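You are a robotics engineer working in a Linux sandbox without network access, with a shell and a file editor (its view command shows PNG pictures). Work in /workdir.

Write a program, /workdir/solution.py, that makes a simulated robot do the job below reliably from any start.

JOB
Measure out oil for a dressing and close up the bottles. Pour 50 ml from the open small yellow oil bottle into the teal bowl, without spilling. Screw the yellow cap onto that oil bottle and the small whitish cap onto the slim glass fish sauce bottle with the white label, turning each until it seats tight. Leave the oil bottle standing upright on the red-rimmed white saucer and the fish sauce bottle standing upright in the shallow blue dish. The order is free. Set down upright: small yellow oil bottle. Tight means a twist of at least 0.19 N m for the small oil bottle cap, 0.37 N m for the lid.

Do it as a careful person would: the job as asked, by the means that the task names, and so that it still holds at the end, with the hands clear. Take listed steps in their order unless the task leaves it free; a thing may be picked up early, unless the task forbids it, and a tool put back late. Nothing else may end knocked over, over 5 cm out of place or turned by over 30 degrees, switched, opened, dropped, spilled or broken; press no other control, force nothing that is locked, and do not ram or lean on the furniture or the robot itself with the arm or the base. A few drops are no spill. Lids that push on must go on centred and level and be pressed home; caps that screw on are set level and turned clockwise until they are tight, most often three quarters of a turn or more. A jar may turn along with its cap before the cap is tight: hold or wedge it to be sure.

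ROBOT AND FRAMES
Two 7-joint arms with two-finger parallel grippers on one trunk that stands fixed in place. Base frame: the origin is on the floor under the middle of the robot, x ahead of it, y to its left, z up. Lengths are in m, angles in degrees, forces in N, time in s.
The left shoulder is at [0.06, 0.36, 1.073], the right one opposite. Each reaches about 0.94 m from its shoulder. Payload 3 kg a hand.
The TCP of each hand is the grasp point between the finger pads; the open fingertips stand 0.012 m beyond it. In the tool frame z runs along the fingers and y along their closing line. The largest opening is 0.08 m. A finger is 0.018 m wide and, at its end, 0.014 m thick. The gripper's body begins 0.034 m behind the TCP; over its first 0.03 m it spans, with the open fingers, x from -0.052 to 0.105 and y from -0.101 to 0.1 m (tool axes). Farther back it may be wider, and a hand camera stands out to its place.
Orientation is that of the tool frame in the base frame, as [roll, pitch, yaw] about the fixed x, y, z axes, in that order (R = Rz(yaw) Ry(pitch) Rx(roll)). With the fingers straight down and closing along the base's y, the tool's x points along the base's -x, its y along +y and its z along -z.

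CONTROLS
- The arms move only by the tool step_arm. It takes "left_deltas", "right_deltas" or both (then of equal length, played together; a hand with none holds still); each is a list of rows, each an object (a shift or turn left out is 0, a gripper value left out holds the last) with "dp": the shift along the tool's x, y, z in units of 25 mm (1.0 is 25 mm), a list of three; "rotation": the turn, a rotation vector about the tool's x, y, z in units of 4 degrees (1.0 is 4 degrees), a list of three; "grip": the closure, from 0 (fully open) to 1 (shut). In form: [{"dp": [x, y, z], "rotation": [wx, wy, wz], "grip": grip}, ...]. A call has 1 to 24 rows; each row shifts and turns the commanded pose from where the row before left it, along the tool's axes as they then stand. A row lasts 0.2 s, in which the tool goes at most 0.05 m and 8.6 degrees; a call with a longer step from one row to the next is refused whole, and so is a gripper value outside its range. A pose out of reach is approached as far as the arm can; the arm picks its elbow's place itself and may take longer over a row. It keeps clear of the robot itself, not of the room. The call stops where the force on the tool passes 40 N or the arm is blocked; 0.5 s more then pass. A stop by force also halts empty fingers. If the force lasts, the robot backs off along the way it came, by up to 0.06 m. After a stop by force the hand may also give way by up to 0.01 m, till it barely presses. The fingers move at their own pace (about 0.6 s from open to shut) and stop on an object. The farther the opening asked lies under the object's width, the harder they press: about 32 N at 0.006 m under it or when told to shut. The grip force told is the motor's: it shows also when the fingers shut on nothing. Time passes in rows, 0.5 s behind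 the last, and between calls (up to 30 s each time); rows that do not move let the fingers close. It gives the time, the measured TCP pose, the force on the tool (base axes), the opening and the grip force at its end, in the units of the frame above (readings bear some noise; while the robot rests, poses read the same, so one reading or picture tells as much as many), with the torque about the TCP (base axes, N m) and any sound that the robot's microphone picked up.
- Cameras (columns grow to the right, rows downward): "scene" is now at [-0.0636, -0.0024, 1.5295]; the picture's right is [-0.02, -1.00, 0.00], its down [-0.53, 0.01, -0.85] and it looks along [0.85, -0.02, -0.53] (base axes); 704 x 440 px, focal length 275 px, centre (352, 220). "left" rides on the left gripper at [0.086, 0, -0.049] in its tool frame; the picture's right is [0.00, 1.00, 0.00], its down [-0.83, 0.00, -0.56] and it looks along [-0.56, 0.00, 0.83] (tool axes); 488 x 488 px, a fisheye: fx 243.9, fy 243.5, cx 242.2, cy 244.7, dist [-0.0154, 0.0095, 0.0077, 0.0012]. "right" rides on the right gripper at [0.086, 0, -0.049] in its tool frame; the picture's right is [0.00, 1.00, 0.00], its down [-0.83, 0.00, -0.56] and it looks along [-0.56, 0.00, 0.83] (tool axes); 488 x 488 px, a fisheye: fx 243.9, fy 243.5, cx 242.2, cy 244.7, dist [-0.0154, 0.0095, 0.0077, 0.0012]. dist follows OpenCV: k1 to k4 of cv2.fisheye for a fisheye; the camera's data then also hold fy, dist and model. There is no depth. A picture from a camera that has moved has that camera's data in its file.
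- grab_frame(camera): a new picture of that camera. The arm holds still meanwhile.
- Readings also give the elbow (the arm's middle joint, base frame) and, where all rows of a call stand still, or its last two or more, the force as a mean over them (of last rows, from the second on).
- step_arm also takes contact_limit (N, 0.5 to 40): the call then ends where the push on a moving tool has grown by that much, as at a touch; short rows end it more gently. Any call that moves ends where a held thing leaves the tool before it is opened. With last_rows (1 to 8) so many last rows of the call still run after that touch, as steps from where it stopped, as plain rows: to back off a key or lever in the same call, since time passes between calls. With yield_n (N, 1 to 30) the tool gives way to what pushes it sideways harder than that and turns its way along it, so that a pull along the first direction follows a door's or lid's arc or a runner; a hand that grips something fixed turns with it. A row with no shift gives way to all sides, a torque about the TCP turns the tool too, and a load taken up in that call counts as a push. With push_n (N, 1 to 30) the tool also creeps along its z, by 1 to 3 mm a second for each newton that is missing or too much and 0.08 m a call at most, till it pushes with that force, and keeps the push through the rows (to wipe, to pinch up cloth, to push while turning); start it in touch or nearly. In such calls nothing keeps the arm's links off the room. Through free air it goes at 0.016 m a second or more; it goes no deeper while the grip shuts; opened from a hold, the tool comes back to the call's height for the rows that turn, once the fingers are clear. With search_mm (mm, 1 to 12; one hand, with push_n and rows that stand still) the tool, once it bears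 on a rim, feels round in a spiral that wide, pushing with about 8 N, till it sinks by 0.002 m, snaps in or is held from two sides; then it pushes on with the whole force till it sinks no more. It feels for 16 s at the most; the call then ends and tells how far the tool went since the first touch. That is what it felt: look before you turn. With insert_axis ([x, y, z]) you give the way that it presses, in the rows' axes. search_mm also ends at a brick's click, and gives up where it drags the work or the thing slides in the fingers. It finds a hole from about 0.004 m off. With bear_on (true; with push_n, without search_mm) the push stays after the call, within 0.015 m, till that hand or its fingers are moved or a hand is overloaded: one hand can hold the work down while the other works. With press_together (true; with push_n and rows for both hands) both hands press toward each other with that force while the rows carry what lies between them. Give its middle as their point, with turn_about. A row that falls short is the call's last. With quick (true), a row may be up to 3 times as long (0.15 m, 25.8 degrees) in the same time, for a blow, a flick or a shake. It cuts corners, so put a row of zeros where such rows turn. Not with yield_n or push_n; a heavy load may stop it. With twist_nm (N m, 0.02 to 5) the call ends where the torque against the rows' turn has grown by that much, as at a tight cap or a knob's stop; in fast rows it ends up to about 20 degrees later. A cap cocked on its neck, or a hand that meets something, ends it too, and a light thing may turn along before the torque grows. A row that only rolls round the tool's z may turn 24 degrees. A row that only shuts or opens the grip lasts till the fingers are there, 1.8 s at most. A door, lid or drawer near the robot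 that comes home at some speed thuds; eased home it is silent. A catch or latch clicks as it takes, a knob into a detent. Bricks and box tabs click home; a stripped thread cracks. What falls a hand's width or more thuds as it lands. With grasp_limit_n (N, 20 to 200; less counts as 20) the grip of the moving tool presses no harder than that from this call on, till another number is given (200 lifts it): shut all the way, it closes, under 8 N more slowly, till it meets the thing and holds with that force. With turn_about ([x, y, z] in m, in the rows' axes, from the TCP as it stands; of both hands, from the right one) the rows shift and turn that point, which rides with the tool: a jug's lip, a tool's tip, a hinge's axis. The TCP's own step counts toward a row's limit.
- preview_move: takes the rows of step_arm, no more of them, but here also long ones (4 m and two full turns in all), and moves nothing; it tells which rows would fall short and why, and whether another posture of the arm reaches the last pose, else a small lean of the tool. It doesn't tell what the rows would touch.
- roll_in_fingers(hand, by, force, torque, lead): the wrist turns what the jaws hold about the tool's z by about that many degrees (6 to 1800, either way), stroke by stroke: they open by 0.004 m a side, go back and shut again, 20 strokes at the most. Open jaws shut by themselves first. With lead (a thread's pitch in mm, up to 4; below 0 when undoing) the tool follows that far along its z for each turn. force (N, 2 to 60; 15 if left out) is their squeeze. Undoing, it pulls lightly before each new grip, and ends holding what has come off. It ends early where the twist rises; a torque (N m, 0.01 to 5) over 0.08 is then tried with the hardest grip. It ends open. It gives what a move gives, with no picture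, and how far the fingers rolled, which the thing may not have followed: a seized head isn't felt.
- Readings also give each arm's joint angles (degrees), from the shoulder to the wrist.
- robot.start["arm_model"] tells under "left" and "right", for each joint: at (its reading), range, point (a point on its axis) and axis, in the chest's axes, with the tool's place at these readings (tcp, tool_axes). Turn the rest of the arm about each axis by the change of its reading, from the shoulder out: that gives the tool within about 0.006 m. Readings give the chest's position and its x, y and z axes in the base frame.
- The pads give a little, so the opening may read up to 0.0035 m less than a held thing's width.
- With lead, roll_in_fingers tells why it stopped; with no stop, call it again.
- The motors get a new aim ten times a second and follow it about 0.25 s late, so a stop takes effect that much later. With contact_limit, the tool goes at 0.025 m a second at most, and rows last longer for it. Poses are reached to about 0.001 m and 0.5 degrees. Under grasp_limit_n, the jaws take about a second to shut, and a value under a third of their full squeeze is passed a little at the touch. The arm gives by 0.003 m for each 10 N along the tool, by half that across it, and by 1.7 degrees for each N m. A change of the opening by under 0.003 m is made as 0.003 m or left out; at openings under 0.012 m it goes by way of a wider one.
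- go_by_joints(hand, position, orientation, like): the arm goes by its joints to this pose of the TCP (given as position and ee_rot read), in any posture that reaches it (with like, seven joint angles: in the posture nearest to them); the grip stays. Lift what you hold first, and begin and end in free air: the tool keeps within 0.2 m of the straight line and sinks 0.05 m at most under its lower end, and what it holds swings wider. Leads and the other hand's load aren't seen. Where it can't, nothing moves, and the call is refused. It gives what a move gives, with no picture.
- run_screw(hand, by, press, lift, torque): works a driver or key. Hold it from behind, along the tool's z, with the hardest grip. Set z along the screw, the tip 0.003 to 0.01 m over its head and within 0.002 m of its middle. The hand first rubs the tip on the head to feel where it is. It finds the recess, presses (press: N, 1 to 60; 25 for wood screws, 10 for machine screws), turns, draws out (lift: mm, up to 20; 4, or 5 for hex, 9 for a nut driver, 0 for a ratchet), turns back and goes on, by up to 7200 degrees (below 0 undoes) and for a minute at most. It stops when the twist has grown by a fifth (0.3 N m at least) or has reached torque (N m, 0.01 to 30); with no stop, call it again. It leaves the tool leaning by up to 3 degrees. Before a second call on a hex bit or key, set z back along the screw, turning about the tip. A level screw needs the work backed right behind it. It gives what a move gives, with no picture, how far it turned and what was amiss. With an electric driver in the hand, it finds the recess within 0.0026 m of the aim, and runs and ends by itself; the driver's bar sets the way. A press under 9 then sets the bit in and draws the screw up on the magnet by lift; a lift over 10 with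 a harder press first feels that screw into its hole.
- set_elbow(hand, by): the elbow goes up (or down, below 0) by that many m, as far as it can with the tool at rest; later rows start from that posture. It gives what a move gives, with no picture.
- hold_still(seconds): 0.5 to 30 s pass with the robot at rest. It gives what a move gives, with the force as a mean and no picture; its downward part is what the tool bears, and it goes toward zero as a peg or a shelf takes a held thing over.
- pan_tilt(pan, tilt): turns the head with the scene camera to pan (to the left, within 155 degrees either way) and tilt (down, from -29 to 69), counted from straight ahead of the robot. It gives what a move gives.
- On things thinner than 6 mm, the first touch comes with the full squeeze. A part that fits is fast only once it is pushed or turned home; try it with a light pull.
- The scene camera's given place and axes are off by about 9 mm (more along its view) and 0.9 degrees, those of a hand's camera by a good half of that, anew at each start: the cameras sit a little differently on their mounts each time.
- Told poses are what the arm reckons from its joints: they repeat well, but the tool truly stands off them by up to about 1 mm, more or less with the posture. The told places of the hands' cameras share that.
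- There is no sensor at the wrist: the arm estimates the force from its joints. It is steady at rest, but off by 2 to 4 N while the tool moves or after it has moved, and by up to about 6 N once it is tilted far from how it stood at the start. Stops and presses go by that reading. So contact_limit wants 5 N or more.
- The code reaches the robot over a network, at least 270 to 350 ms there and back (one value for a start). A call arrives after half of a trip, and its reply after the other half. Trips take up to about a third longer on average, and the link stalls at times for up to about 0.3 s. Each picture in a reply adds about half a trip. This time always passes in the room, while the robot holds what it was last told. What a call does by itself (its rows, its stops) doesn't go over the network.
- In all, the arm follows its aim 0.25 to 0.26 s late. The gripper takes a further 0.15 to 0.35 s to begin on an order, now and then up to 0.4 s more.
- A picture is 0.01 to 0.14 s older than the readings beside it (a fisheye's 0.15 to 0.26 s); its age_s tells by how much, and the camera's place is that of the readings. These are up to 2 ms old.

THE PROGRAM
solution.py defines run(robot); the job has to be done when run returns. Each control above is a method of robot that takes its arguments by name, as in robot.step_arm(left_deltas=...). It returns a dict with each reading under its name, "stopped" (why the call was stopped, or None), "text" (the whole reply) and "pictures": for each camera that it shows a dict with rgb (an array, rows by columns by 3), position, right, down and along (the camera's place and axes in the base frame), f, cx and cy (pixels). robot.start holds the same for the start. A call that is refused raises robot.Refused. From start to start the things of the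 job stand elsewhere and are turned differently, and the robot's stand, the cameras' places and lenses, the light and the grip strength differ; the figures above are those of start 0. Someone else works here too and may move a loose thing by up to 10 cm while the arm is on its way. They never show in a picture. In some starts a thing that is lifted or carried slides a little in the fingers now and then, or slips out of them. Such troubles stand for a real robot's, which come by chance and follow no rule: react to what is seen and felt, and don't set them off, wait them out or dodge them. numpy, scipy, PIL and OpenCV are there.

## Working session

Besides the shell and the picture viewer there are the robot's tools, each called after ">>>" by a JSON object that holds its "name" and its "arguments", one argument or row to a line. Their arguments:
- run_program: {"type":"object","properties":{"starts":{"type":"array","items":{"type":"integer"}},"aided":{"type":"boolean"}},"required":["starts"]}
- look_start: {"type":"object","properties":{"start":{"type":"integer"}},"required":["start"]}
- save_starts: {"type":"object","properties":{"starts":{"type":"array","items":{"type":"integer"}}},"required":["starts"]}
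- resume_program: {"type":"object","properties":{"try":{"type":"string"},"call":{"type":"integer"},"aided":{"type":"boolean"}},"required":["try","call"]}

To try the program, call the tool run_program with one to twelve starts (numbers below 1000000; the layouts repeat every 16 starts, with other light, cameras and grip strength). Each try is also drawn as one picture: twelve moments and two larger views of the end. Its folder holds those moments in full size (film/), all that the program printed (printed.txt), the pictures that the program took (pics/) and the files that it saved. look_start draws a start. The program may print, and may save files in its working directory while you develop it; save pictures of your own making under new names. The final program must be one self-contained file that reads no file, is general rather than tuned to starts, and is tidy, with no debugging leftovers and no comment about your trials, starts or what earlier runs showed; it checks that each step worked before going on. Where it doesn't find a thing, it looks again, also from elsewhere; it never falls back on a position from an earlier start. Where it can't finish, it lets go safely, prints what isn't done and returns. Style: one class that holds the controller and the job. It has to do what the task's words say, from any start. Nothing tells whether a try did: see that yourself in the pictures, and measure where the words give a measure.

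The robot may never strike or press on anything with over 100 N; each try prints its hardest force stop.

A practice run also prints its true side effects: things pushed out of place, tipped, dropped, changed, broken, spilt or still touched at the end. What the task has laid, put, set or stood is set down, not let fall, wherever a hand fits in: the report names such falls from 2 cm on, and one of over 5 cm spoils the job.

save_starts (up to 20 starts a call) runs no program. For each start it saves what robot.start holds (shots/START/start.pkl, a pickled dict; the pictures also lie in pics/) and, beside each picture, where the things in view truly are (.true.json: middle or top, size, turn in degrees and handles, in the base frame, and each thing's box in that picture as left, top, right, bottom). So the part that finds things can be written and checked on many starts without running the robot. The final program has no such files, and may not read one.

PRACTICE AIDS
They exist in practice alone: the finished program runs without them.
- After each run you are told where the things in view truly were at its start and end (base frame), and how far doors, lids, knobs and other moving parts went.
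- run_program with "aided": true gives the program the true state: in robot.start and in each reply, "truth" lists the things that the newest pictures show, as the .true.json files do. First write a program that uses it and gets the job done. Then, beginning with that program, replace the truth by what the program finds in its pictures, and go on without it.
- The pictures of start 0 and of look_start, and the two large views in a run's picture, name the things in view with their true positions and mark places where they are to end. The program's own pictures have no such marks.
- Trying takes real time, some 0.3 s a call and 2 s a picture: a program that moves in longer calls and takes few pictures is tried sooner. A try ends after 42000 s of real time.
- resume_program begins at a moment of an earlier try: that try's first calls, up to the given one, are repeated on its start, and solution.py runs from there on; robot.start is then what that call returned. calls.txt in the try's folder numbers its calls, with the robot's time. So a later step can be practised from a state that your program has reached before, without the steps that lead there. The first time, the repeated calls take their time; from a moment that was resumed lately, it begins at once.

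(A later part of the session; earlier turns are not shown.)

View /tmp/m.png

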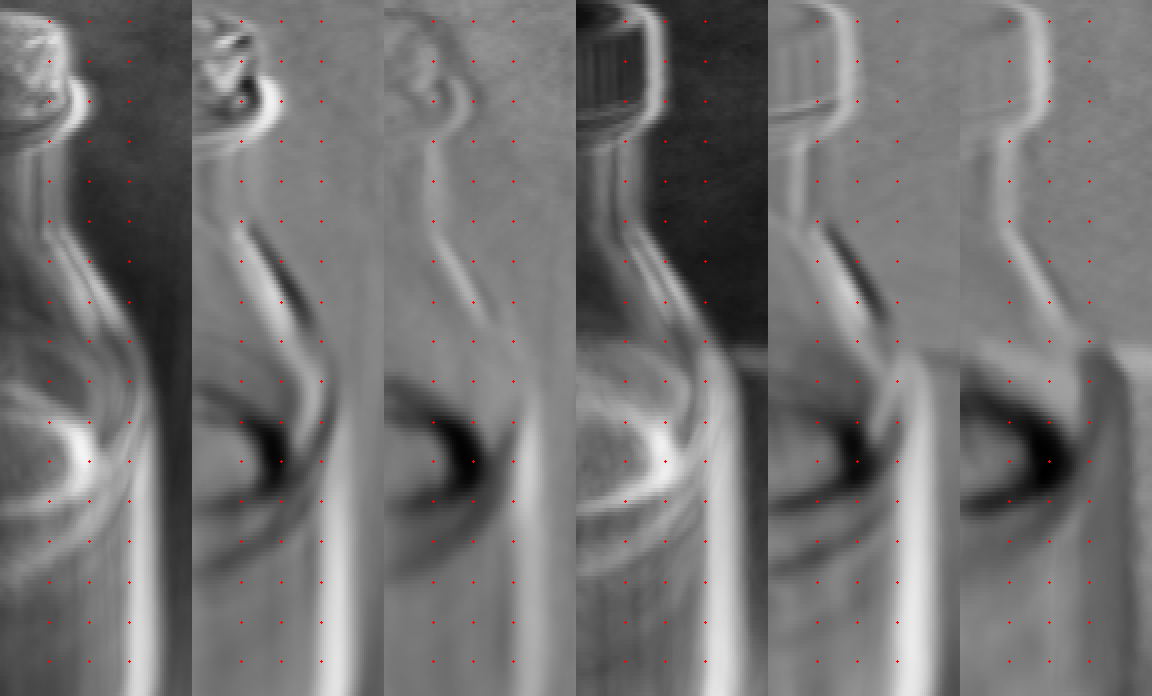

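```bash
cd /workdir && wc -l src/* && cat src/a_geom.py src/b_fit.py
```

```text
  182 src/a_geom.py
   52 src/b_fit.py
  236 src/c_find.py
   86 src/d_oil.py
  112 src/e_arm.py
  309 src/f_job.py
  134 src/g_ctl.py
  166 src/h_look.py
  310 src/i_steps.py
 1587 total
import warnings
from collections import Counter
from functools import partial

import cv2
import numpy as np
from scipy.ndimage import map_coordinates
from scipy.optimize import least_squares, minimize
from scipy.spatial.distance import cdist
from scipy.spatial.transform import Rotation

UP = np.array([0.0, 0.0, 1.0])
HANDS = ("left", "right")
OTHER = {"left": "right", "right": "left"}
COUNTER = 0.92                                   # height of the worktop
CAMERA_AT = np.array([0.086, 0.0, -0.049])       # hand camera, tool frame
CAMERA_AXES = np.array([[0.0, 1.0, 0.0], [-0.8269, 0.0, -0.5623], [-0.5623, 0.0, 0.8269]])

# Outlines of the things: heights and the radii at these heights.
SHAPES = {
    "oil": ([0, 0.005, 0.17, 0.22, 0.246], [0.031, 0.0355, 0.0355, 0.0137, 0.0137]),
    "sauce": ([0, 0.08, 0.095, 0.12, 0.135, 0.168], [0.021, 0.021, 0.019, 0.0124, 0.0113, 0.0113]),
    "oil cap": ([0, 0.015], [0.0177, 0.0177]),
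    "sauce cap": ([0, 0.018], [0.014, 0.0138]),
    "bowl": ([0, 0.025, 0.056], [0.035, 0.053, 0.0635]),
    "saucer": ([0, 0.015], [0.04, 0.065]),
    "dish": ([0, 0.03], [0.045, 0.066]),
}
HEIGHT = {name: shape[0][-1] for name, shape in SHAPES.items()}
RADIUS = {name: max(shape[1]) for name, shape in SHAPES.items()}
TITLE = {name: name for name in SHAPES} | {"oil": "oil bottle", "sauce": "fish sauce bottle"}
CAP = {"oil": "oil cap", "sauce": "sauce cap"}
STAND = {"oil": "saucer", "sauce": "dish"}
CARRY_AT = {"oil": 0.09, "sauce": 0.13}          # heights at which the bottles are gripped
HOLD_AT = {"oil": 0.11, "sauce": 0.066}
LIFT = {"oil": 0.04, "sauce": 0.05}
GRIP_FORCE = {"oil": 28, "sauce": 32, "oil cap": 36, "sauce cap": 200}
SHUT_TO = {"oil": 0.0565}                        # so the grip slackens before it can crush the thin plastic
DISH_BOTTOM = 0.004                              # a bottle stands so much higher on the saucer or in the dish
COLLAR = 0.0135                                  # radius of the band round the fish sauce bottle's neck
CAP_GRIP = 0.014                                 # height of the TCP over a gripped cap's rim
SEATED = 0.011                                   # how far a cap sinks over its bottle's mouth
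TIGHT = {"oil": 0.19, "sauce": 0.37}             # twists at which the caps are tight
WANTED = 50.0                                    # millilitres of oil
LOOK_AT = 0.14                                   # height of level fingers while their camera looks at a thing
STAND_OFF = 0.09                                 # from a bottle's axis to the TCP before a side grip
FREE_DEPTH = 0.32                                # tubs and boxes stand farther back on the worktop
HOVER = COUNTER + 0.39                           # the hands change their posture at this height


# ---------------------------------------------------------------- geometry

def turn(vector):
    """Rotation matrix of a rotation vector in degrees."""
    return Rotation.from_rotvec(vector, degrees=True).as_matrix()


def turn_between(a, b):
    """Rotation vector in degrees that leads from axes a to axes b, in a's axes."""
    return Rotation.from_matrix(a.T @ b).as_rotvec(degrees=True)


def towards(heading):
    """Level unit vector of a heading in degrees."""
    return np.array([np.cos(np.radians(heading)), np.sin(np.radians(heading)), 0.0])


def heading_of(vector):
    return float(np.degrees(np.arctan2(vector[1], vector[0])))


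def unit(vector):
    return vector / np.linalg.norm(vector, axis=-1, keepdims=True)


def gap(a, b):
    """Level distance between two places."""
    return float(np.hypot(a[0] - b[0], a[1] - b[1]))


def at_height(place, z):
    return np.array([place[0], place[1], z])


def seat(name, foot):
    """Where the rim of a cap lies that is set on its bottle."""
    return foot + (HEIGHT[name] - SEATED) * UP


def side_axes(heading):
    """Tool axes with level fingers along the heading and the camera on top."""
    return np.column_stack([UP, towards(heading - 90), towards(heading)])


def side_pose(foot, heading, height, back=0.003):
    """Pose of level fingers that point at a bottle and stop short of its axis."""
    return foot + height * UP - back * towards(heading), side_axes(heading)


def down_axes(heading, lean=0.0):
    """Tool axes with the fingers down, leaning forward, and the camera facing the heading."""
    axes = np.column_stack([-towards(heading), towards(heading + 90), -UP])
    return axes @ turn([0.0, -lean, 0.0])


def between(a, b, count):
    """So many evenly spaced poses after pose a, up to pose b."""
    shares = np.arange(1, count + 1)[:, None] / count
    return list(zip(a[0] + shares * (b[0] - a[0]), a[1] @ turn(shares * turn_between(a[1], b[1]))))


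def spaced(poses, count):
    """A path through the poses with each leg cut into so many pieces."""
    return poses[:1] + [pose for a, b in zip(poses, poses[1:]) for pose in between(a, b, count)]


# ---------------------------------------------------------------- pictures

def project(pic, points):
    """Pixels (column, row) of points in a picture."""
    v = (np.asarray(points) - pic["position"]) @ pic["axes"].T
    x, y, z = v[..., 0], v[..., 1], v[..., 2]
    if "dist" in pic:
        r = np.hypot(x, y) + 1e-12
        angle = np.arctan2(r, z)
        k, a2 = pic["dist"], angle * angle
        scale = angle * (1 + a2 * (k[0] + a2 * (k[1] + a2 * (k[2] + a2 * k[3])))) / r
    else:
        scale = 1 / np.maximum(z, 1e-3)
    return np.stack([pic["cx"] + pic["f"] * x * scale, pic["cy"] + pic.get("fy", pic["f"]) * y * scale], -1)


def sample(layer, pixels):
    """Values of a one-channel image at pixels; 0 outside."""
    return map_coordinates(layer, [pixels[..., 1], pixels[..., 0]], order=1)


def in_tool_frame(raw, offset=np.zeros(3)):
    """A hand camera's picture with its place given in the tool frame."""
    return dict(raw, position=CAMERA_AT + offset, axes=CAMERA_AXES)


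def camera_offset(raw, opening):
    """How far a hand camera sits off its nominal place, from the edges of the black finger pads.

    Returns the offset in the tool frame and the contrast found along those edges.
    """
    pic = in_tool_frame(raw)
    light = cv2.GaussianBlur(np.log(raw["rgb"].mean(2) + 10), (0, 0), 0.8)
    run = np.linspace(0.002, 0.015, 12)[:, None]
    corner = np.array([0.009, opening / 2 + 0.0092, -0.006])
    edges = np.vstack([corner + run * [0, 0.01, 1], corner + run * [-1, -0.045, 0]])
    outward = np.repeat([[0, 0.0008, 0], [0, 0.0006, -0.0006]], len(run), 0)
    edges, outward = (np.vstack([a, a * [1, -1, 1]]) for a in (edges, outward))

    def contrast(shifts):
        shifts = np.atleast_2d(shifts)[:, None]
        points = edges - shifts[..., :3] + np.cross(shifts[..., 3:] * 10 * CAMERA_AXES[2], edges)
        step = sample(light, project(pic, points + outward)) - sample(light, project(pic, points - outward))
        return step.mean(1)

    span = np.arange(-0.014, 0.0141, 0.001)
    grid = np.stack(np.meshgrid(span, span, 2.2 * span), -1).reshape(-1, 3) @ np.c_[CAMERA_AXES, np.zeros(3)]
    best = descend(lambda x: -contrast(x)[0], grid[contrast(grid).argmax()], 0.0006)
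    return best[:3], float(contrast(best)[0])


def descend(cost, start, step):
    """Local minimum of a cost near start."""
    start = np.asarray(start, float)
    simplex = start + np.vstack([np.zeros(len(start)), np.diag(np.broadcast_to(step, start.shape))])
    options = dict(initial_simplex=simplex, xatol=2e-5, fatol=1e-4)
    return minimize(cost, start, method="Nelder-Mead", options=options).x


def placed(raw, offset=None):
    """A picture with its axes as a matrix and its place corrected by a tool-frame offset."""
    axes = Rotation.from_matrix(np.array([raw["right"], raw["down"], raw["along"]])).as_matrix()
    position = np.array(raw["position"], float)
    if offset is not None:
        position += axes.T @ CAMERA_AXES @ offset
    return dict(raw, position=position, axes=axes)
def flanks(profile, foot, axis, eye, heights):
    """Points and outward normals on the two side outlines of a turned shape as seen from eye."""
    radius = np.interp(heights, *profile)
    slope = (np.interp(heights + 0.001, *profile) - np.interp(heights - 0.001, *profile)) / 0.002
    rise = (eye - foot) @ axis
    out = eye - foot - rise * axis
    far = np.linalg.norm(out)
    cos = np.clip((radius + slope * (rise - heights)) / far, -0.98, 0.98)[:, None]
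    across = np.sqrt(1 - cos ** 2) * np.cross(axis, out / far)
    radial = np.vstack([cos * out / far + across, cos * out / far - across])
    heights, radius, slope = (np.tile(a, 2)[:, None] for a in (heights, radius, slope))
    return foot + heights * axis + radius * radial, unit(radial - slope * axis)


def ring(centre, radius, angles):
    """Points and outward normals on a level circle, at angles in degrees."""
    radial = np.column_stack([np.cos(np.radians(angles)), np.sin(np.radians(angles)), 0 * angles])
    return centre + radius * radial, radial


def fit_outline(pic, layer, outline, start, reach, floor):
    """Fits outline(x) -> (points, normals) to the places where a layer drops off outward.

    Edges are sought within the given reaches in pixels, one after the other; a drop below floor
    is no edge. Returns x and the share of the outline that lies on an edge.
    """
    start = np.asarray(start, float)
    x, share = start, 0.0
    for pixels in reach:
        points, normals = outline(x)
        at = project(pic, points)
        way = unit(project(pic, points + 0.0003 * normals) - at)
        steps = np.arange(-pixels - 1.5, pixels + 1.6, 0.25)
        values = sample(layer, at[:, None] + steps[:, None] * way[:, None])
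        drop = values[:, :-12] - values[:, 12:]
        steps = steps[6:-6]
        peak = np.argmax(drop * (1 - 0.3 * (steps / pixels) ** 2), 1)
        height = drop[np.arange(len(peak)), peak]
        weight = np.clip(drop - 0.6 * height[:, None], 1e-9, None) * (abs(steps - steps[peak, None]) <= 2)
        edge = at + way * ((weight @ steps) / weight.sum(1))[:, None]
        shown = sample(pic["shown"], edge) > 0.5
        seen = shown & (height > floor)
        if seen.sum() < 2 * len(x) + 2:
            return x, 0.0

        def misfit(v):
            off = ((project(pic, outline(v)[0]) - edge) * way).sum(1)
            return np.r_[off[seen], (v - start) * 5]

        result = least_squares(misfit, x, loss="cauchy", f_scale=max(0.6, pixels / 5), x_scale=0.001)
        x, share = result.x, np.sum(abs(result.fun[:seen.sum()]) < 1.5) / max(shown.sum(), 0.65 * len(shown))
    return x, share
```

```bash
cd /workdir && cat src/c_find.py src/h_look.py
```

```text
def ramp(value, low, high):
    return np.clip((value - low) / (high - low), 0, 1)


def shown_area(pic):
    """Where a picture shows the room, and not the lens's border or the gripper's body."""
    rows, cols = np.indices(pic["rgb"].shape[:2])
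    shown = (cols > 3) & (cols < cols.max() - 3) & (rows > 3) & (rows < rows.max() - 3)
    if "dist" in pic:
        shown &= np.hypot(cols - pic["cx"], rows - pic["cy"]) < 262
        shown &= rows < 425 - 0.0011 * (cols - pic["cx"]) ** 2
    return shown


def colour_cast(pic):
    """A camera's colour cast, from the plain tones in a wide view of the kitchen."""
    rgb = cv2.GaussianBlur(pic["rgb"].astype(np.float32), (0, 0), 1.0)[shown_area(pic)] + 4
    cast = np.ones(3)
    for _ in range(3):
        even = rgb / cast
        plain = rgb[(even.min(1) > 0.62 * even.max(1)) & (rgb.min(1) > 60) & (rgb.max(1) < 240)]
        if len(plain) > 2000:
            cast = np.median(plain / plain.mean(1, keepdims=True), 0) / [1.04, 1.0, 0.96]
    return cast.astype(np.float32)


def with_layers(pic, cast):
    """Adds to a picture one image per colour of interest, and where it shows the room at all."""
    rgb = (cv2.GaussianBlur(pic["rgb"].astype(np.float32), (0, 0), 0.7) + 4) / cast
    r, g, b = np.moveaxis(rgb, 2, 0)
    yellow = (np.minimum(r, g) - b) / np.maximum(r, g)
    red = (r - g) / r
    light = np.log(rgb.min(2))
    window = 2 * int(np.clip(14 / (pic["position"][2] - COUNTER), 25, 100)) + 1
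    plain = ramp(rgb.min(2) / rgb.max(2), 0.6, 0.75)

    def over_around(layer):
        return layer - cv2.medianBlur(np.clip(64 * layer - 128, 0, 255).astype(np.uint8), window) / np.float32(64) - 2

    pale = ramp(over_around(light), 0.03, 0.3) * plain
    paper = ramp(over_around(light - 3 * np.clip((r - b) / r, 0, 0.25)), 0.12, 0.4) * plain
    brown = ramp(red, 0.16, 0.27) * ramp((g - b) / r, 0.06, 0.11) * ramp(yellow, 0.45, 0.3)
    crimson = ramp(red, 0.38, 0.5) * ramp(yellow, 0.2, 0.12)
    rim = cv2.morphologyEx(red, cv2.MORPH_TOPHAT, np.ones((7, 7), np.uint8))
    layers = dict(
        yellow=yellow, red=red, light=light, pale=pale, dark=-0.3 * np.log(r) - 0.7 * np.log(g),
        cream=yellow - 2 * red + 0.2 * light,
        oil=ramp(yellow, 0.25, 0.5),
        teal=ramp((g - r) / g, 0.12, 0.4) * ramp((b - g) / g, 0.25, 0.1) * ramp(b / g, 0.55, 0.75),
        blue=ramp((b - r) / b, 0.15, 0.45) * ramp((b - g) / b, 0.08, 0.22),
        rim=ramp(cv2.dilate(rim, np.ones((3, 3), np.uint8)), 0.04, 0.2),
        body=np.max([pale, paper, brown, crimson], 0),
        streak=ramp(cv2.dilate(cv2.morphologyEx(light, cv2.MORPH_TOPHAT, np.ones((13, 13), np.uint8)), None), 0.1, 0.4),
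        shown=shown_area(pic).astype(np.float32))
    return dict(pic, **layers)


def without(pic, balls):
    """A picture in which the parts that these balls cover count as not shown."""
    shown = pic["shown"].copy()
    circle = ring(np.zeros(3), 1.0, np.arange(0, 360, 20))[0][:, :2]
    for ball in balls:
        sight = ball[:3] - pic["position"]
        if sight @ pic["axes"][2] > 1.5 * ball[3] and unit(sight) @ pic["axes"][2] > 0.2:
            across = unit(np.cross(sight, pic["axes"][0]))
            outline = ball[:3] + ball[3] * circle @ [across, np.cross(unit(sight), across)]
            cv2.fillConvexPoly(shown, np.round(project(pic, outline)).astype(np.int32), 0.0)
    return dict(pic, shown=shown)


def pattern(name):
    """What marks a thing: (layer, weight, points as [sideways, away from the viewer, up])."""
    radius, height = RADIUS[name], HEIGHT[name]

    def disc(r, z, count=12):
        return ring(z * UP, r, np.arange(count) * 360 / count + 10)[0]

    def upright(sideways, heights):
        return np.array([[s, 0, z] for s in sideways for z in heights])

    if name in ("bowl", "dish"):
        layer = "teal" if name == "bowl" else "blue"
        inside = np.vstack([disc(radius - 0.007, height), disc(0.03, height, 6)])
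        outside = np.vstack([disc(radius + 0.009, height)[:6], disc(radius + 0.009, 0.5 * height)[[6, 11]]])
        return [(layer, 1, inside), (layer, -1, outside)]
    if name == "saucer":
        return [("rim", 0.9, disc(radius - 0.001, height, 20)),
                ("rim", -0.45, disc(radius - 0.022, height)), ("rim", -0.45, disc(radius + 0.022, height)),
                ("pale", 0.5, disc(radius - 0.012, 0.7 * height)), ("pale", -0.6, disc(radius + 0.012, 0.7 * height))]
    if name == "oil":
        return [("oil", 0.6, upright([-0.025, 0.025], [0.02, 0.06, 0.1, 0.15])),
                ("oil", -0.8, upright([-0.047, 0.047], [0.02, 0.06, 0.1, 0.15])),
                ("oil", 0.25, disc(0.022, 0)[7:11]), ("oil", -0.4, disc(0.047, 0)[7:11]),
                ("oil", 0.15, upright([0], [0.2, 0.238])), ("oil", -0.2, upright([-0.028, 0.028], [0.235]))]
    if name == "sauce":
        heights = [0.012, 0.024, 0.036, 0.048, 0.06]
        label = np.vstack([upright([-0.012, 0.012], heights) - [0, 0.017, 0], upright([0], heights) - [0, radius, 0]])
        return [("body", 0.8, label), ("body", -1, upright([-0.033, 0.033], heights)),
                ("body", -0.3, disc(0.034, 0)[7:11]), ("body", -0.2, upright([-0.005, 0.005], [0.1, 0.11, 0.12])),
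                ("streak", 0.4, disc(COLLAR, 0.15)[6:]), ("streak", -0.4, upright([-0.026, 0.026], [0.14, 0.155]))]
    layer = "oil" if name == "oil cap" else "pale"
    inside = np.vstack([disc(0.55 * radius, height, 6), upright([-0.5 * radius, 0.5 * radius], [0.003])])
    outside = np.vstack([disc(radius + 0.009, height)[:6], disc(radius + 0.009, 0)[6:]])
    return [(layer, 1, inside), (layer, -1.5, outside)]


def likeness(pic, name, feet):
    """How well a thing standing at each of these places matches a picture, and how fully it is in view (0 to 1)."""
    away = unit((feet - pic["position"]) * [1, 1, 0])
    axes = np.stack([np.cross(away, UP), away, np.broadcast_to(UP, away.shape)], 1)
    score, shown = 0, []
    for layer, weight, points in pattern(name):
        pixels = project(pic, feet[:, None] + points @ axes)
        seen = sample(pic["shown"], pixels)
        score = score + weight * (sample(pic[layer], pixels) * seen + 0.3 * (1 - seen)).mean(1)
        shown.append(seen)
    return score, ramp(np.hstack(shown).mean(1), 0.6, 0.95)


def grid_around(place, reach, step):
    """Places on a level grid, up to a distance from a place."""
    span = step * np.arange(-int(reach / step), int(reach / step) + 1)
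    grid = np.stack(np.meshgrid(span, span, [0.0]), -1).reshape(-1, 3)
    return place + grid[np.linalg.norm(grid, axis=1) <= reach]


def fit_place(pic, name, foot):
    """The foot of a thing from its outline in a close view, and the share of that outline that was found."""
    if name == "sauce":
        return fit_glass_bottle(pic, foot)
    eye, radius, height = pic["position"], RADIUS[name], HEIGHT[name]
    away = heading_of(foot - eye)

    def outline(x):
        base = np.r_[x, foot[2]]
        if name == "oil":
            heights = np.r_[np.arange(0.02, 0.166, 0.004), np.arange(0.176, 0.216, 0.004)]
            return flanks((SHAPES["oil"][0], np.add(SHAPES["oil"][1], 0.0004)), base, UP, eye, heights)
        if name == "saucer":
            return ring(base + height * UP, radius - 0.003, np.arange(0, 360, 6))
        if name in ("bowl", "dish"):
            return ring(base + (height - 0.001) * UP, radius, away + np.arange(-100, 101, 4))
        parts = [ring(base + (height - 0.001) * UP, radius - 0.0005, away + np.arange(-80, 81, 8)),
                 ring(base, radius, away + np.arange(100, 261, 8)),
                 flanks(SHAPES[name], base, UP, eye, np.linspace(0.002, height - 0.002, 6))]
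        return tuple(np.vstack(part) for part in zip(*parts))

    layer, floor = {"oil": ("yellow", 0.1), "oil cap": ("yellow", 0.1), "sauce cap": ("cream", 0.04),
                    "saucer": ("light", 0.15), "bowl": ("teal", 0.3), "dish": ("blue", 0.3)}[name]
    pixels = np.clip(0.007 * pic["f"] / np.linalg.norm(foot + height / 2 * UP - eye), 5, 16)
    x, share = fit_outline(pic, pic[layer], outline, foot[:2], (pixels, 5, 3), floor)
    return np.r_[x, foot[2]], share


def fit_glass_bottle(pic, foot):
    """The foot of the fish sauce bottle from the edges of its glass and its collar or cap, and how clear these are."""
    eye = pic["position"]
    front = heading_of(eye - foot) + np.linspace(-60, 60, 13)

    def arc(height, radius, angles, way):
        return ring(foot + height * UP, radius, angles)[0], np.tile(way * UP, (len(angles), 1))

    def band(top, angles):
        return [flanks(([0, 1], [COLLAR, COLLAR]), foot, UP, eye, np.linspace(0.1487, top - 0.001, 10)),
                arc(0.148, COLLAR, front, -1), arc(top, COLLAR, angles, 1)]

    glass = [flanks(SHAPES["sauce"], foot, UP, eye, np.arange(0.01, 0.14, 0.004)), arc(0.009, RADIUS["sauce"], front, -1)]

    def steps(parts, shifts):
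        points, normals = (np.vstack(part) for part in zip(*parts))
        way = 1.3 * unit(project(pic, points + 0.0003 * normals) - project(pic, points))
        at = project(pic, points + shifts[:, None])
        seen = sample(pic["shown"], at)
        return [(sample(pic[layer], at - way) - sample(pic[layer], at + way)) * seen for layer in ("light", "yellow")]

    def clarity(shifts):
        bright = [np.tanh((light + 2 * abs(yellow)) / 0.3).mean(1)
                  for light, yellow in (steps(band(0.1527, front), shifts), steps(band(0.1705, front + 180), shifts))]
        light, yellow = steps(glass, shifts)
        return np.maximum(*bright) + np.tanh(np.hypot(light, 2 * yellow) / 0.2).mean(1)

    coarse = grid_around(np.zeros(3), 0.012, 0.0008)
    scores = clarity(coarse)
    fine = grid_around(coarse[scores.argmax()], 0.001, 0.0002)
    best = clarity(fine)
    return foot + fine[best.argmax()], float(best.max() - np.median(scores))


def neck_shift(pic, name, foot):
    """How far a bottle's thread, seen from above, lies to the side of where it is expected."""
    eye, top, radius = pic["position"], HEIGHT[name], SHAPES[name][1][-1]
    parts = [flanks(([0, 1], [radius + 0.0004] * 2), foot, UP, eye, top - np.linspace(0.002, 0.012, 10)),
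             ring(foot + (top - 0.001) * UP, radius - 0.0003, heading_of(foot - eye) + np.r_[-90:-29:10, 30:91:10])]
    points, normals = (np.vstack(part) for part in zip(*parts))
    shifts = np.arange(-0.007, 0.0071, 0.0001)[:, None] * unit(np.cross(UP, foot - eye))
    pixels = project(pic, shifts[:, None, None] + points + np.arange(-0.002, 0.0026, 0.0005)[:, None, None] * normals)
    if name == "oil":
        change = -np.diff(sample(pic["yellow"], pixels), axis=1)
    else:
        change = np.tanh(abs(np.diff(sample(pic["light"], pixels), axis=1)) / 0.12)
    return shifts[np.argmax(change.mean(2) @ [0.2, 0.2, 0.6, 1, 1, 0, -1, -1, -1])]


def cap_slide(pic, cap):
    """How far a cap has slid down in the fingers, from a picture that is placed in the tool frame."""
    around = np.arange(-60, 61, 6)
    points = np.vstack([ring(CAP_GRIP * UP, RADIUS[cap], around)[0],
                        ring((CAP_GRIP - HEIGHT[cap]) * UP, RADIUS[cap] - 0.001, 180 + around)[0]])
    slides = np.arange(-0.003, 0.011, 0.0002)
    pixels = project(pic, points + slides[:, None, None] * UP)
    light, yellow = (sample(pic[layer], pixels + [0, 1.3]) - sample(pic[layer], pixels - [0, 1.3]) for layer in ("dark", "yellow"))
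    return float(slides[np.tanh(np.hypot(light, 2 * yellow) / 0.2).mean(1).argmax()])


def find_edge(pics, behind):
    """The worktop's front edge, before the given places: its inward direction and its distance."""
    middle = np.mean(behind, 0)
    offsets, sideways = np.arange(-0.42, 0, 0.003), np.linspace(-0.3, 0.3, 41)

    def strength(heading):
        line = middle + offsets[:, None, None] * towards(heading) + sideways[:, None] * towards(heading + 90)
        rows = []
        for pic in pics:
            pixels = project(pic, line)
            seen = sample(pic["shown"], pixels) > 0.9
            colour = np.stack([sample(pic["light"], pixels), 3 * sample(pic["yellow"], pixels)])
            step = (np.roll(colour, 1, 1) - np.roll(colour, -1, 1)) * (np.roll(seen, 1, 0) & np.roll(seen, -1, 0))
            rows.append(np.linalg.norm(np.clip(step, -0.3, 0.3).mean(2), axis=0))
        total = np.mean([cv2.dilate(row[:, None], np.ones((3, 1)))[:, 0] for row in rows], 0)
        total[[0, 1, -2, -1]] = 0
        return total * (offsets < np.min((behind - middle) @ towards(heading)) - 0.02)

    heading = max(heading_of(middle) + np.arange(-45, 46), key=lambda h: np.sort(strength(h))[-12:].sum())
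    profile = strength(heading)
    last = np.flatnonzero(profile > 0.45 * profile.max())[-1]
    return towards(heading), float(middle @ towards(heading) + offsets[last] - 0.006)
    # ------------------------------------------------------------ looking

    def view(self, camera):
        """A new picture, in which what the arms and their bottles cover counts as not shown."""
        raw = self.call("grab_frame", camera=camera)["pictures"][camera]
        pic = with_layers(placed(raw, self.offsets.get(camera)), self.casts[camera])
        if camera == "scene":
            pic["axes"] = turn(self.scene_turn) @ pic["axes"]
        for hand in HANDS:
            balls = arm_balls(self.arms[hand], self.angles(hand)[None])[0]
            if hand == camera:
                balls = np.delete(balls, range(4, len(HAND_BALLS)), 0)
            elif self.holding[hand] in CAP:
                position, tool = self.pose(hand)
                balls = np.vstack([balls, carried(bottle_balls(self.holding[hand]), position[None], tool[None])[0]])
            pic = without(pic, balls + [0, 0, 0, 0.004])
        return pic

    def views(self):
        return [self.view(camera) for camera in ("scene", *HANDS) if not self.holding.get(camera)]

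    def past_bottles(self, pic, name):
        """A picture in which the bottles that may hide a thing count as not shown."""
        balls = [standing_balls(other, place) + [0, 0, 0, 0.004] for other, place in self.but(name, *self.missing).items()
                 if other in CAP and (name not in self.places or gap(place, pic["position"]) < gap(self.places[name], pic["position"]) + 0.15)]
        return without(pic, np.reshape(balls, (-1, 4)))

    def match(self, name, pics, feet):
        """How well a thing matches each picture at each of these places, how much that counts, and which places are in plain view."""
        scores, in_view = np.stack([likeness(self.past_bottles(pic, name), name, feet) for pic in pics], 1)
        for other, place in self.but(name, STAND.get(name), *self.missing, *self.holding.values()).items():
            if STAND.get(other) != name:
                scores *= np.linalg.norm((feet - place)[:, :2], axis=1) > RADIUS[name] + RADIUS[other] - 0.02
        distances = cdist([pic["position"] for pic in pics], feet)
        weights = np.maximum(in_view, 0.05) / (0.05 + distances ** 2)
        return scores * ramp(in_view, 0, 0.05), weights / weights.sum(0), np.any((in_view > 0.9) & (distances < 0.85), 0)

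    def note(self, name, place, pics):
        """Notes where a thing was found; a large thing's place is bettered by its outlines in the hand cameras' pictures."""
        on_stand = STAND.get(name) in self.places and gap(place, self.places[STAND[name]]) < 0.04
        place = at_height(place, COUNTER + DISH_BOTTOM * on_stand)
        fits = [(*fit_place(pic, name, place), np.linalg.norm(place - pic["position"])) for pic in pics
                if "dist" in pic and RADIUS[name] > 0.03]
        fits = [(foot, distance ** -2) for foot, share, distance in fits if share > 0.6 and gap(foot, place) < 0.025]
        self.places[name] = np.average([place] + [foot for foot, _ in fits], 0, [2.0] + [weight for _, weight in fits])
        self.missing.discard(name)

    def search(self, pics):
        """Looks for the missing things all over the worktop, the plainest first."""
        for name in ("bowl", "oil", "dish", "saucer", "sauce", "oil cap", "sauce cap"):
            if name not in self.missing:
                continue
            if self.inward is None:
                feet = grid_around(np.array([0.7, 0.1, COUNTER]), 0.9, 0.01)
                feet = feet[(feet[:, 0] > 0.3) & (feet[:, 0] < 1.15)]
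            else:
                feet = grid_around(at_height(np.mean(list(self.places.values()), 0), COUNTER), 0.75, 0.005)
                feet = feet[(self.depth(feet) > 0.012) & (self.depth(feet) < 0.47)]
                if name != "saucer" and "saucer" in self.places:
                    feet = feet[self.room(np.c_[feet, np.zeros(len(feet))][:, None], {}) > 0]
            scores, weights, _ = self.match(name, pics, feet)
            score = np.sum(scores * weights, 0)
            if name in self.places:
                score += 0.1 * (np.linalg.norm(feet - self.places[name], axis=1) < 0.13)
            if score.max() > 0.42:
                self.note(name, feet[score.argmax()], pics)
            if name == "dish" and self.inward is None:
                return

    def track(self, pics):
        """Looks for each thing around its last place. Returns those that were moved, and those not seen at all."""
        moved, gone = [], []
        settled = [thing for name in CAP if ("stand", name) not in self.to_do for thing in (name, STAND[name])]
        for name, place in self.but(*self.missing, *self.holding.values(), *settled).items():
            feet = grid_around(place, 0.125, 0.004)
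            feet = np.vstack([place, feet[self.depth(feet) > min(0.01, self.depth(place) - 0.01)]])
            scores, weights, plain = self.match(name, pics, feet)
            score = np.sum(scores * weights, 0)
            sights = np.array([[place - pic["position"]] for pic in pics])
            in_line = np.linalg.norm(np.cross(feet - place, unit(sights)), axis=2) < 0.009 + 0.015 * np.linalg.norm(sights, axis=2)
            stayed = max(scores.max(1, where=in_line, initial=-1) @ weights[:, 0],
                         score[np.linalg.norm(feet - place, axis=1) < 0.018].max(), -1 if plain[0] else 0.5)
            if score.max() > max(0.45, stayed + 0.2 + 0.1 * self.moves[name]):
                self.note(name, feet[score.argmax()], pics)
                self.moves[name] += 1
                moved.append(name)
            elif stayed < 0.15 - 0.1 * self.moves[name]:
                self.moves[name] += 1
                gone.append(name)
        return moved, gone

    def watch(self):
        """Checks, in the midst of a step, that the things still stand where the plan took them to be."""
        moved, gone = self.track(self.views())
        if moved or gone:
            raise RuntimeError(f"the {TITLE[(moved + gone)[0]]} is no longer where it was")

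    def locate(self, hand, name):
        """Finds a thing's exact place from near by. Returns the picture."""
        pic, place = self.past_bottles(self.view(hand), name), self.places[name]
        feet = grid_around(place, 0.03, 0.002)
        likeliest = feet[np.argmax(likeness(pic, name, feet)[0] - np.linalg.norm(feet - place, axis=1))]
        foot, share = max((fit_place(pic, name, start) for start in (place, likeliest)), key=lambda fit: fit[1])
        if share < (0.45 if name == "oil" else 0.33):
            self.missing.add(name)
            raise RuntimeError(f"the {TITLE[name]} can't be made out where it should be")
        self.places[name] = foot
        if gap(foot, place) > 0.022:
            raise RuntimeError(f"the {TITLE[name]} is no longer where it was")
        return pic

    def peek(self):
        """Pictures from above the worktop's edge, at places all along it."""
        pics, along = [], np.cross(UP, self.inward)
        middle = np.mean(list(self.places.values()), 0) @ along
        for hand, sides in zip(HANDS, ((0.35, 0.1), (-0.35, -0.1))):
            for side in sides:
                spot = at_height((self.edge + 0.03) * self.inward + (middle + side) * along, HOVER)
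                shoulder = at_height(self.arms[hand]["point"][1], HOVER)
                position = shoulder + (spot - shoulder) * min(1, 0.6 / gap(spot, shoulder))
                tool = down_axes(heading_of(spot + 0.15 * self.inward - position))
                angles, margin = inverse(self.arms[hand], self.rests[hand][None], position[None], tool[None], 25, 0.0)
                if margin[0] > 4 and room_to_balls(arm_balls(self.arms[hand], angles), self.resting_balls(OTHER[hand]))[0] > 0.04:
                    self.swing(hand, angles[0])
                    pics.append(self.view(hand))
            self.withdraw()
        return pics

    def get_bearings(self):
        """Finds the worktop's edge by the plainest things on it, and takes the arms to rest. Returns the pictures."""
        pics = [self.view(hand) for hand in HANDS]
        self.search(pics)
        if len(self.places) < 3:
            self.search(pics + [self.view("scene")])
        if not self.places:
            raise RuntimeError("none of the things is in sight")
        self.inward, self.edge = find_edge(pics, np.array(list(self.places.values())))
        self.choose_rests()
        for hand in HANDS:
            self.ways_out[hand] = []
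        self.withdraw()
        return pics

    def align_scene(self):
        """Turns the scene camera's axes till its picture agrees with the things' places."""
        pic = self.view("scene")
        pic.update({layer: cv2.GaussianBlur(pic[layer], (0, 0), 1.5) for layer in ("teal", "blue", "oil", "rim", "pale", "body")})

        def mismatch(vector):
            turned = dict(pic, axes=turn(vector) @ pic["axes"])
            return -sum(likeness(turned, name, place[None])[0][0] for name, place in self.places.items())

        self.scene_turn = self.scene_turn + descend(mismatch, np.zeros(3), 0.8)

    def survey(self):
        """Brings all places up to date, with the arms at rest."""
        first = self.inward is None
        pics = self.get_bearings() + [self.view(hand) for hand in HANDS] if first else self.views()
        self.missing.update(self.track(pics)[1])
        if first:
            self.search(pics)
            self.align_scene()
        if self.missing:
            self.search(pics + self.peek())
        if "bowl" not in self.missing:
            self.note("bowl", self.places["bowl"], pics)
```

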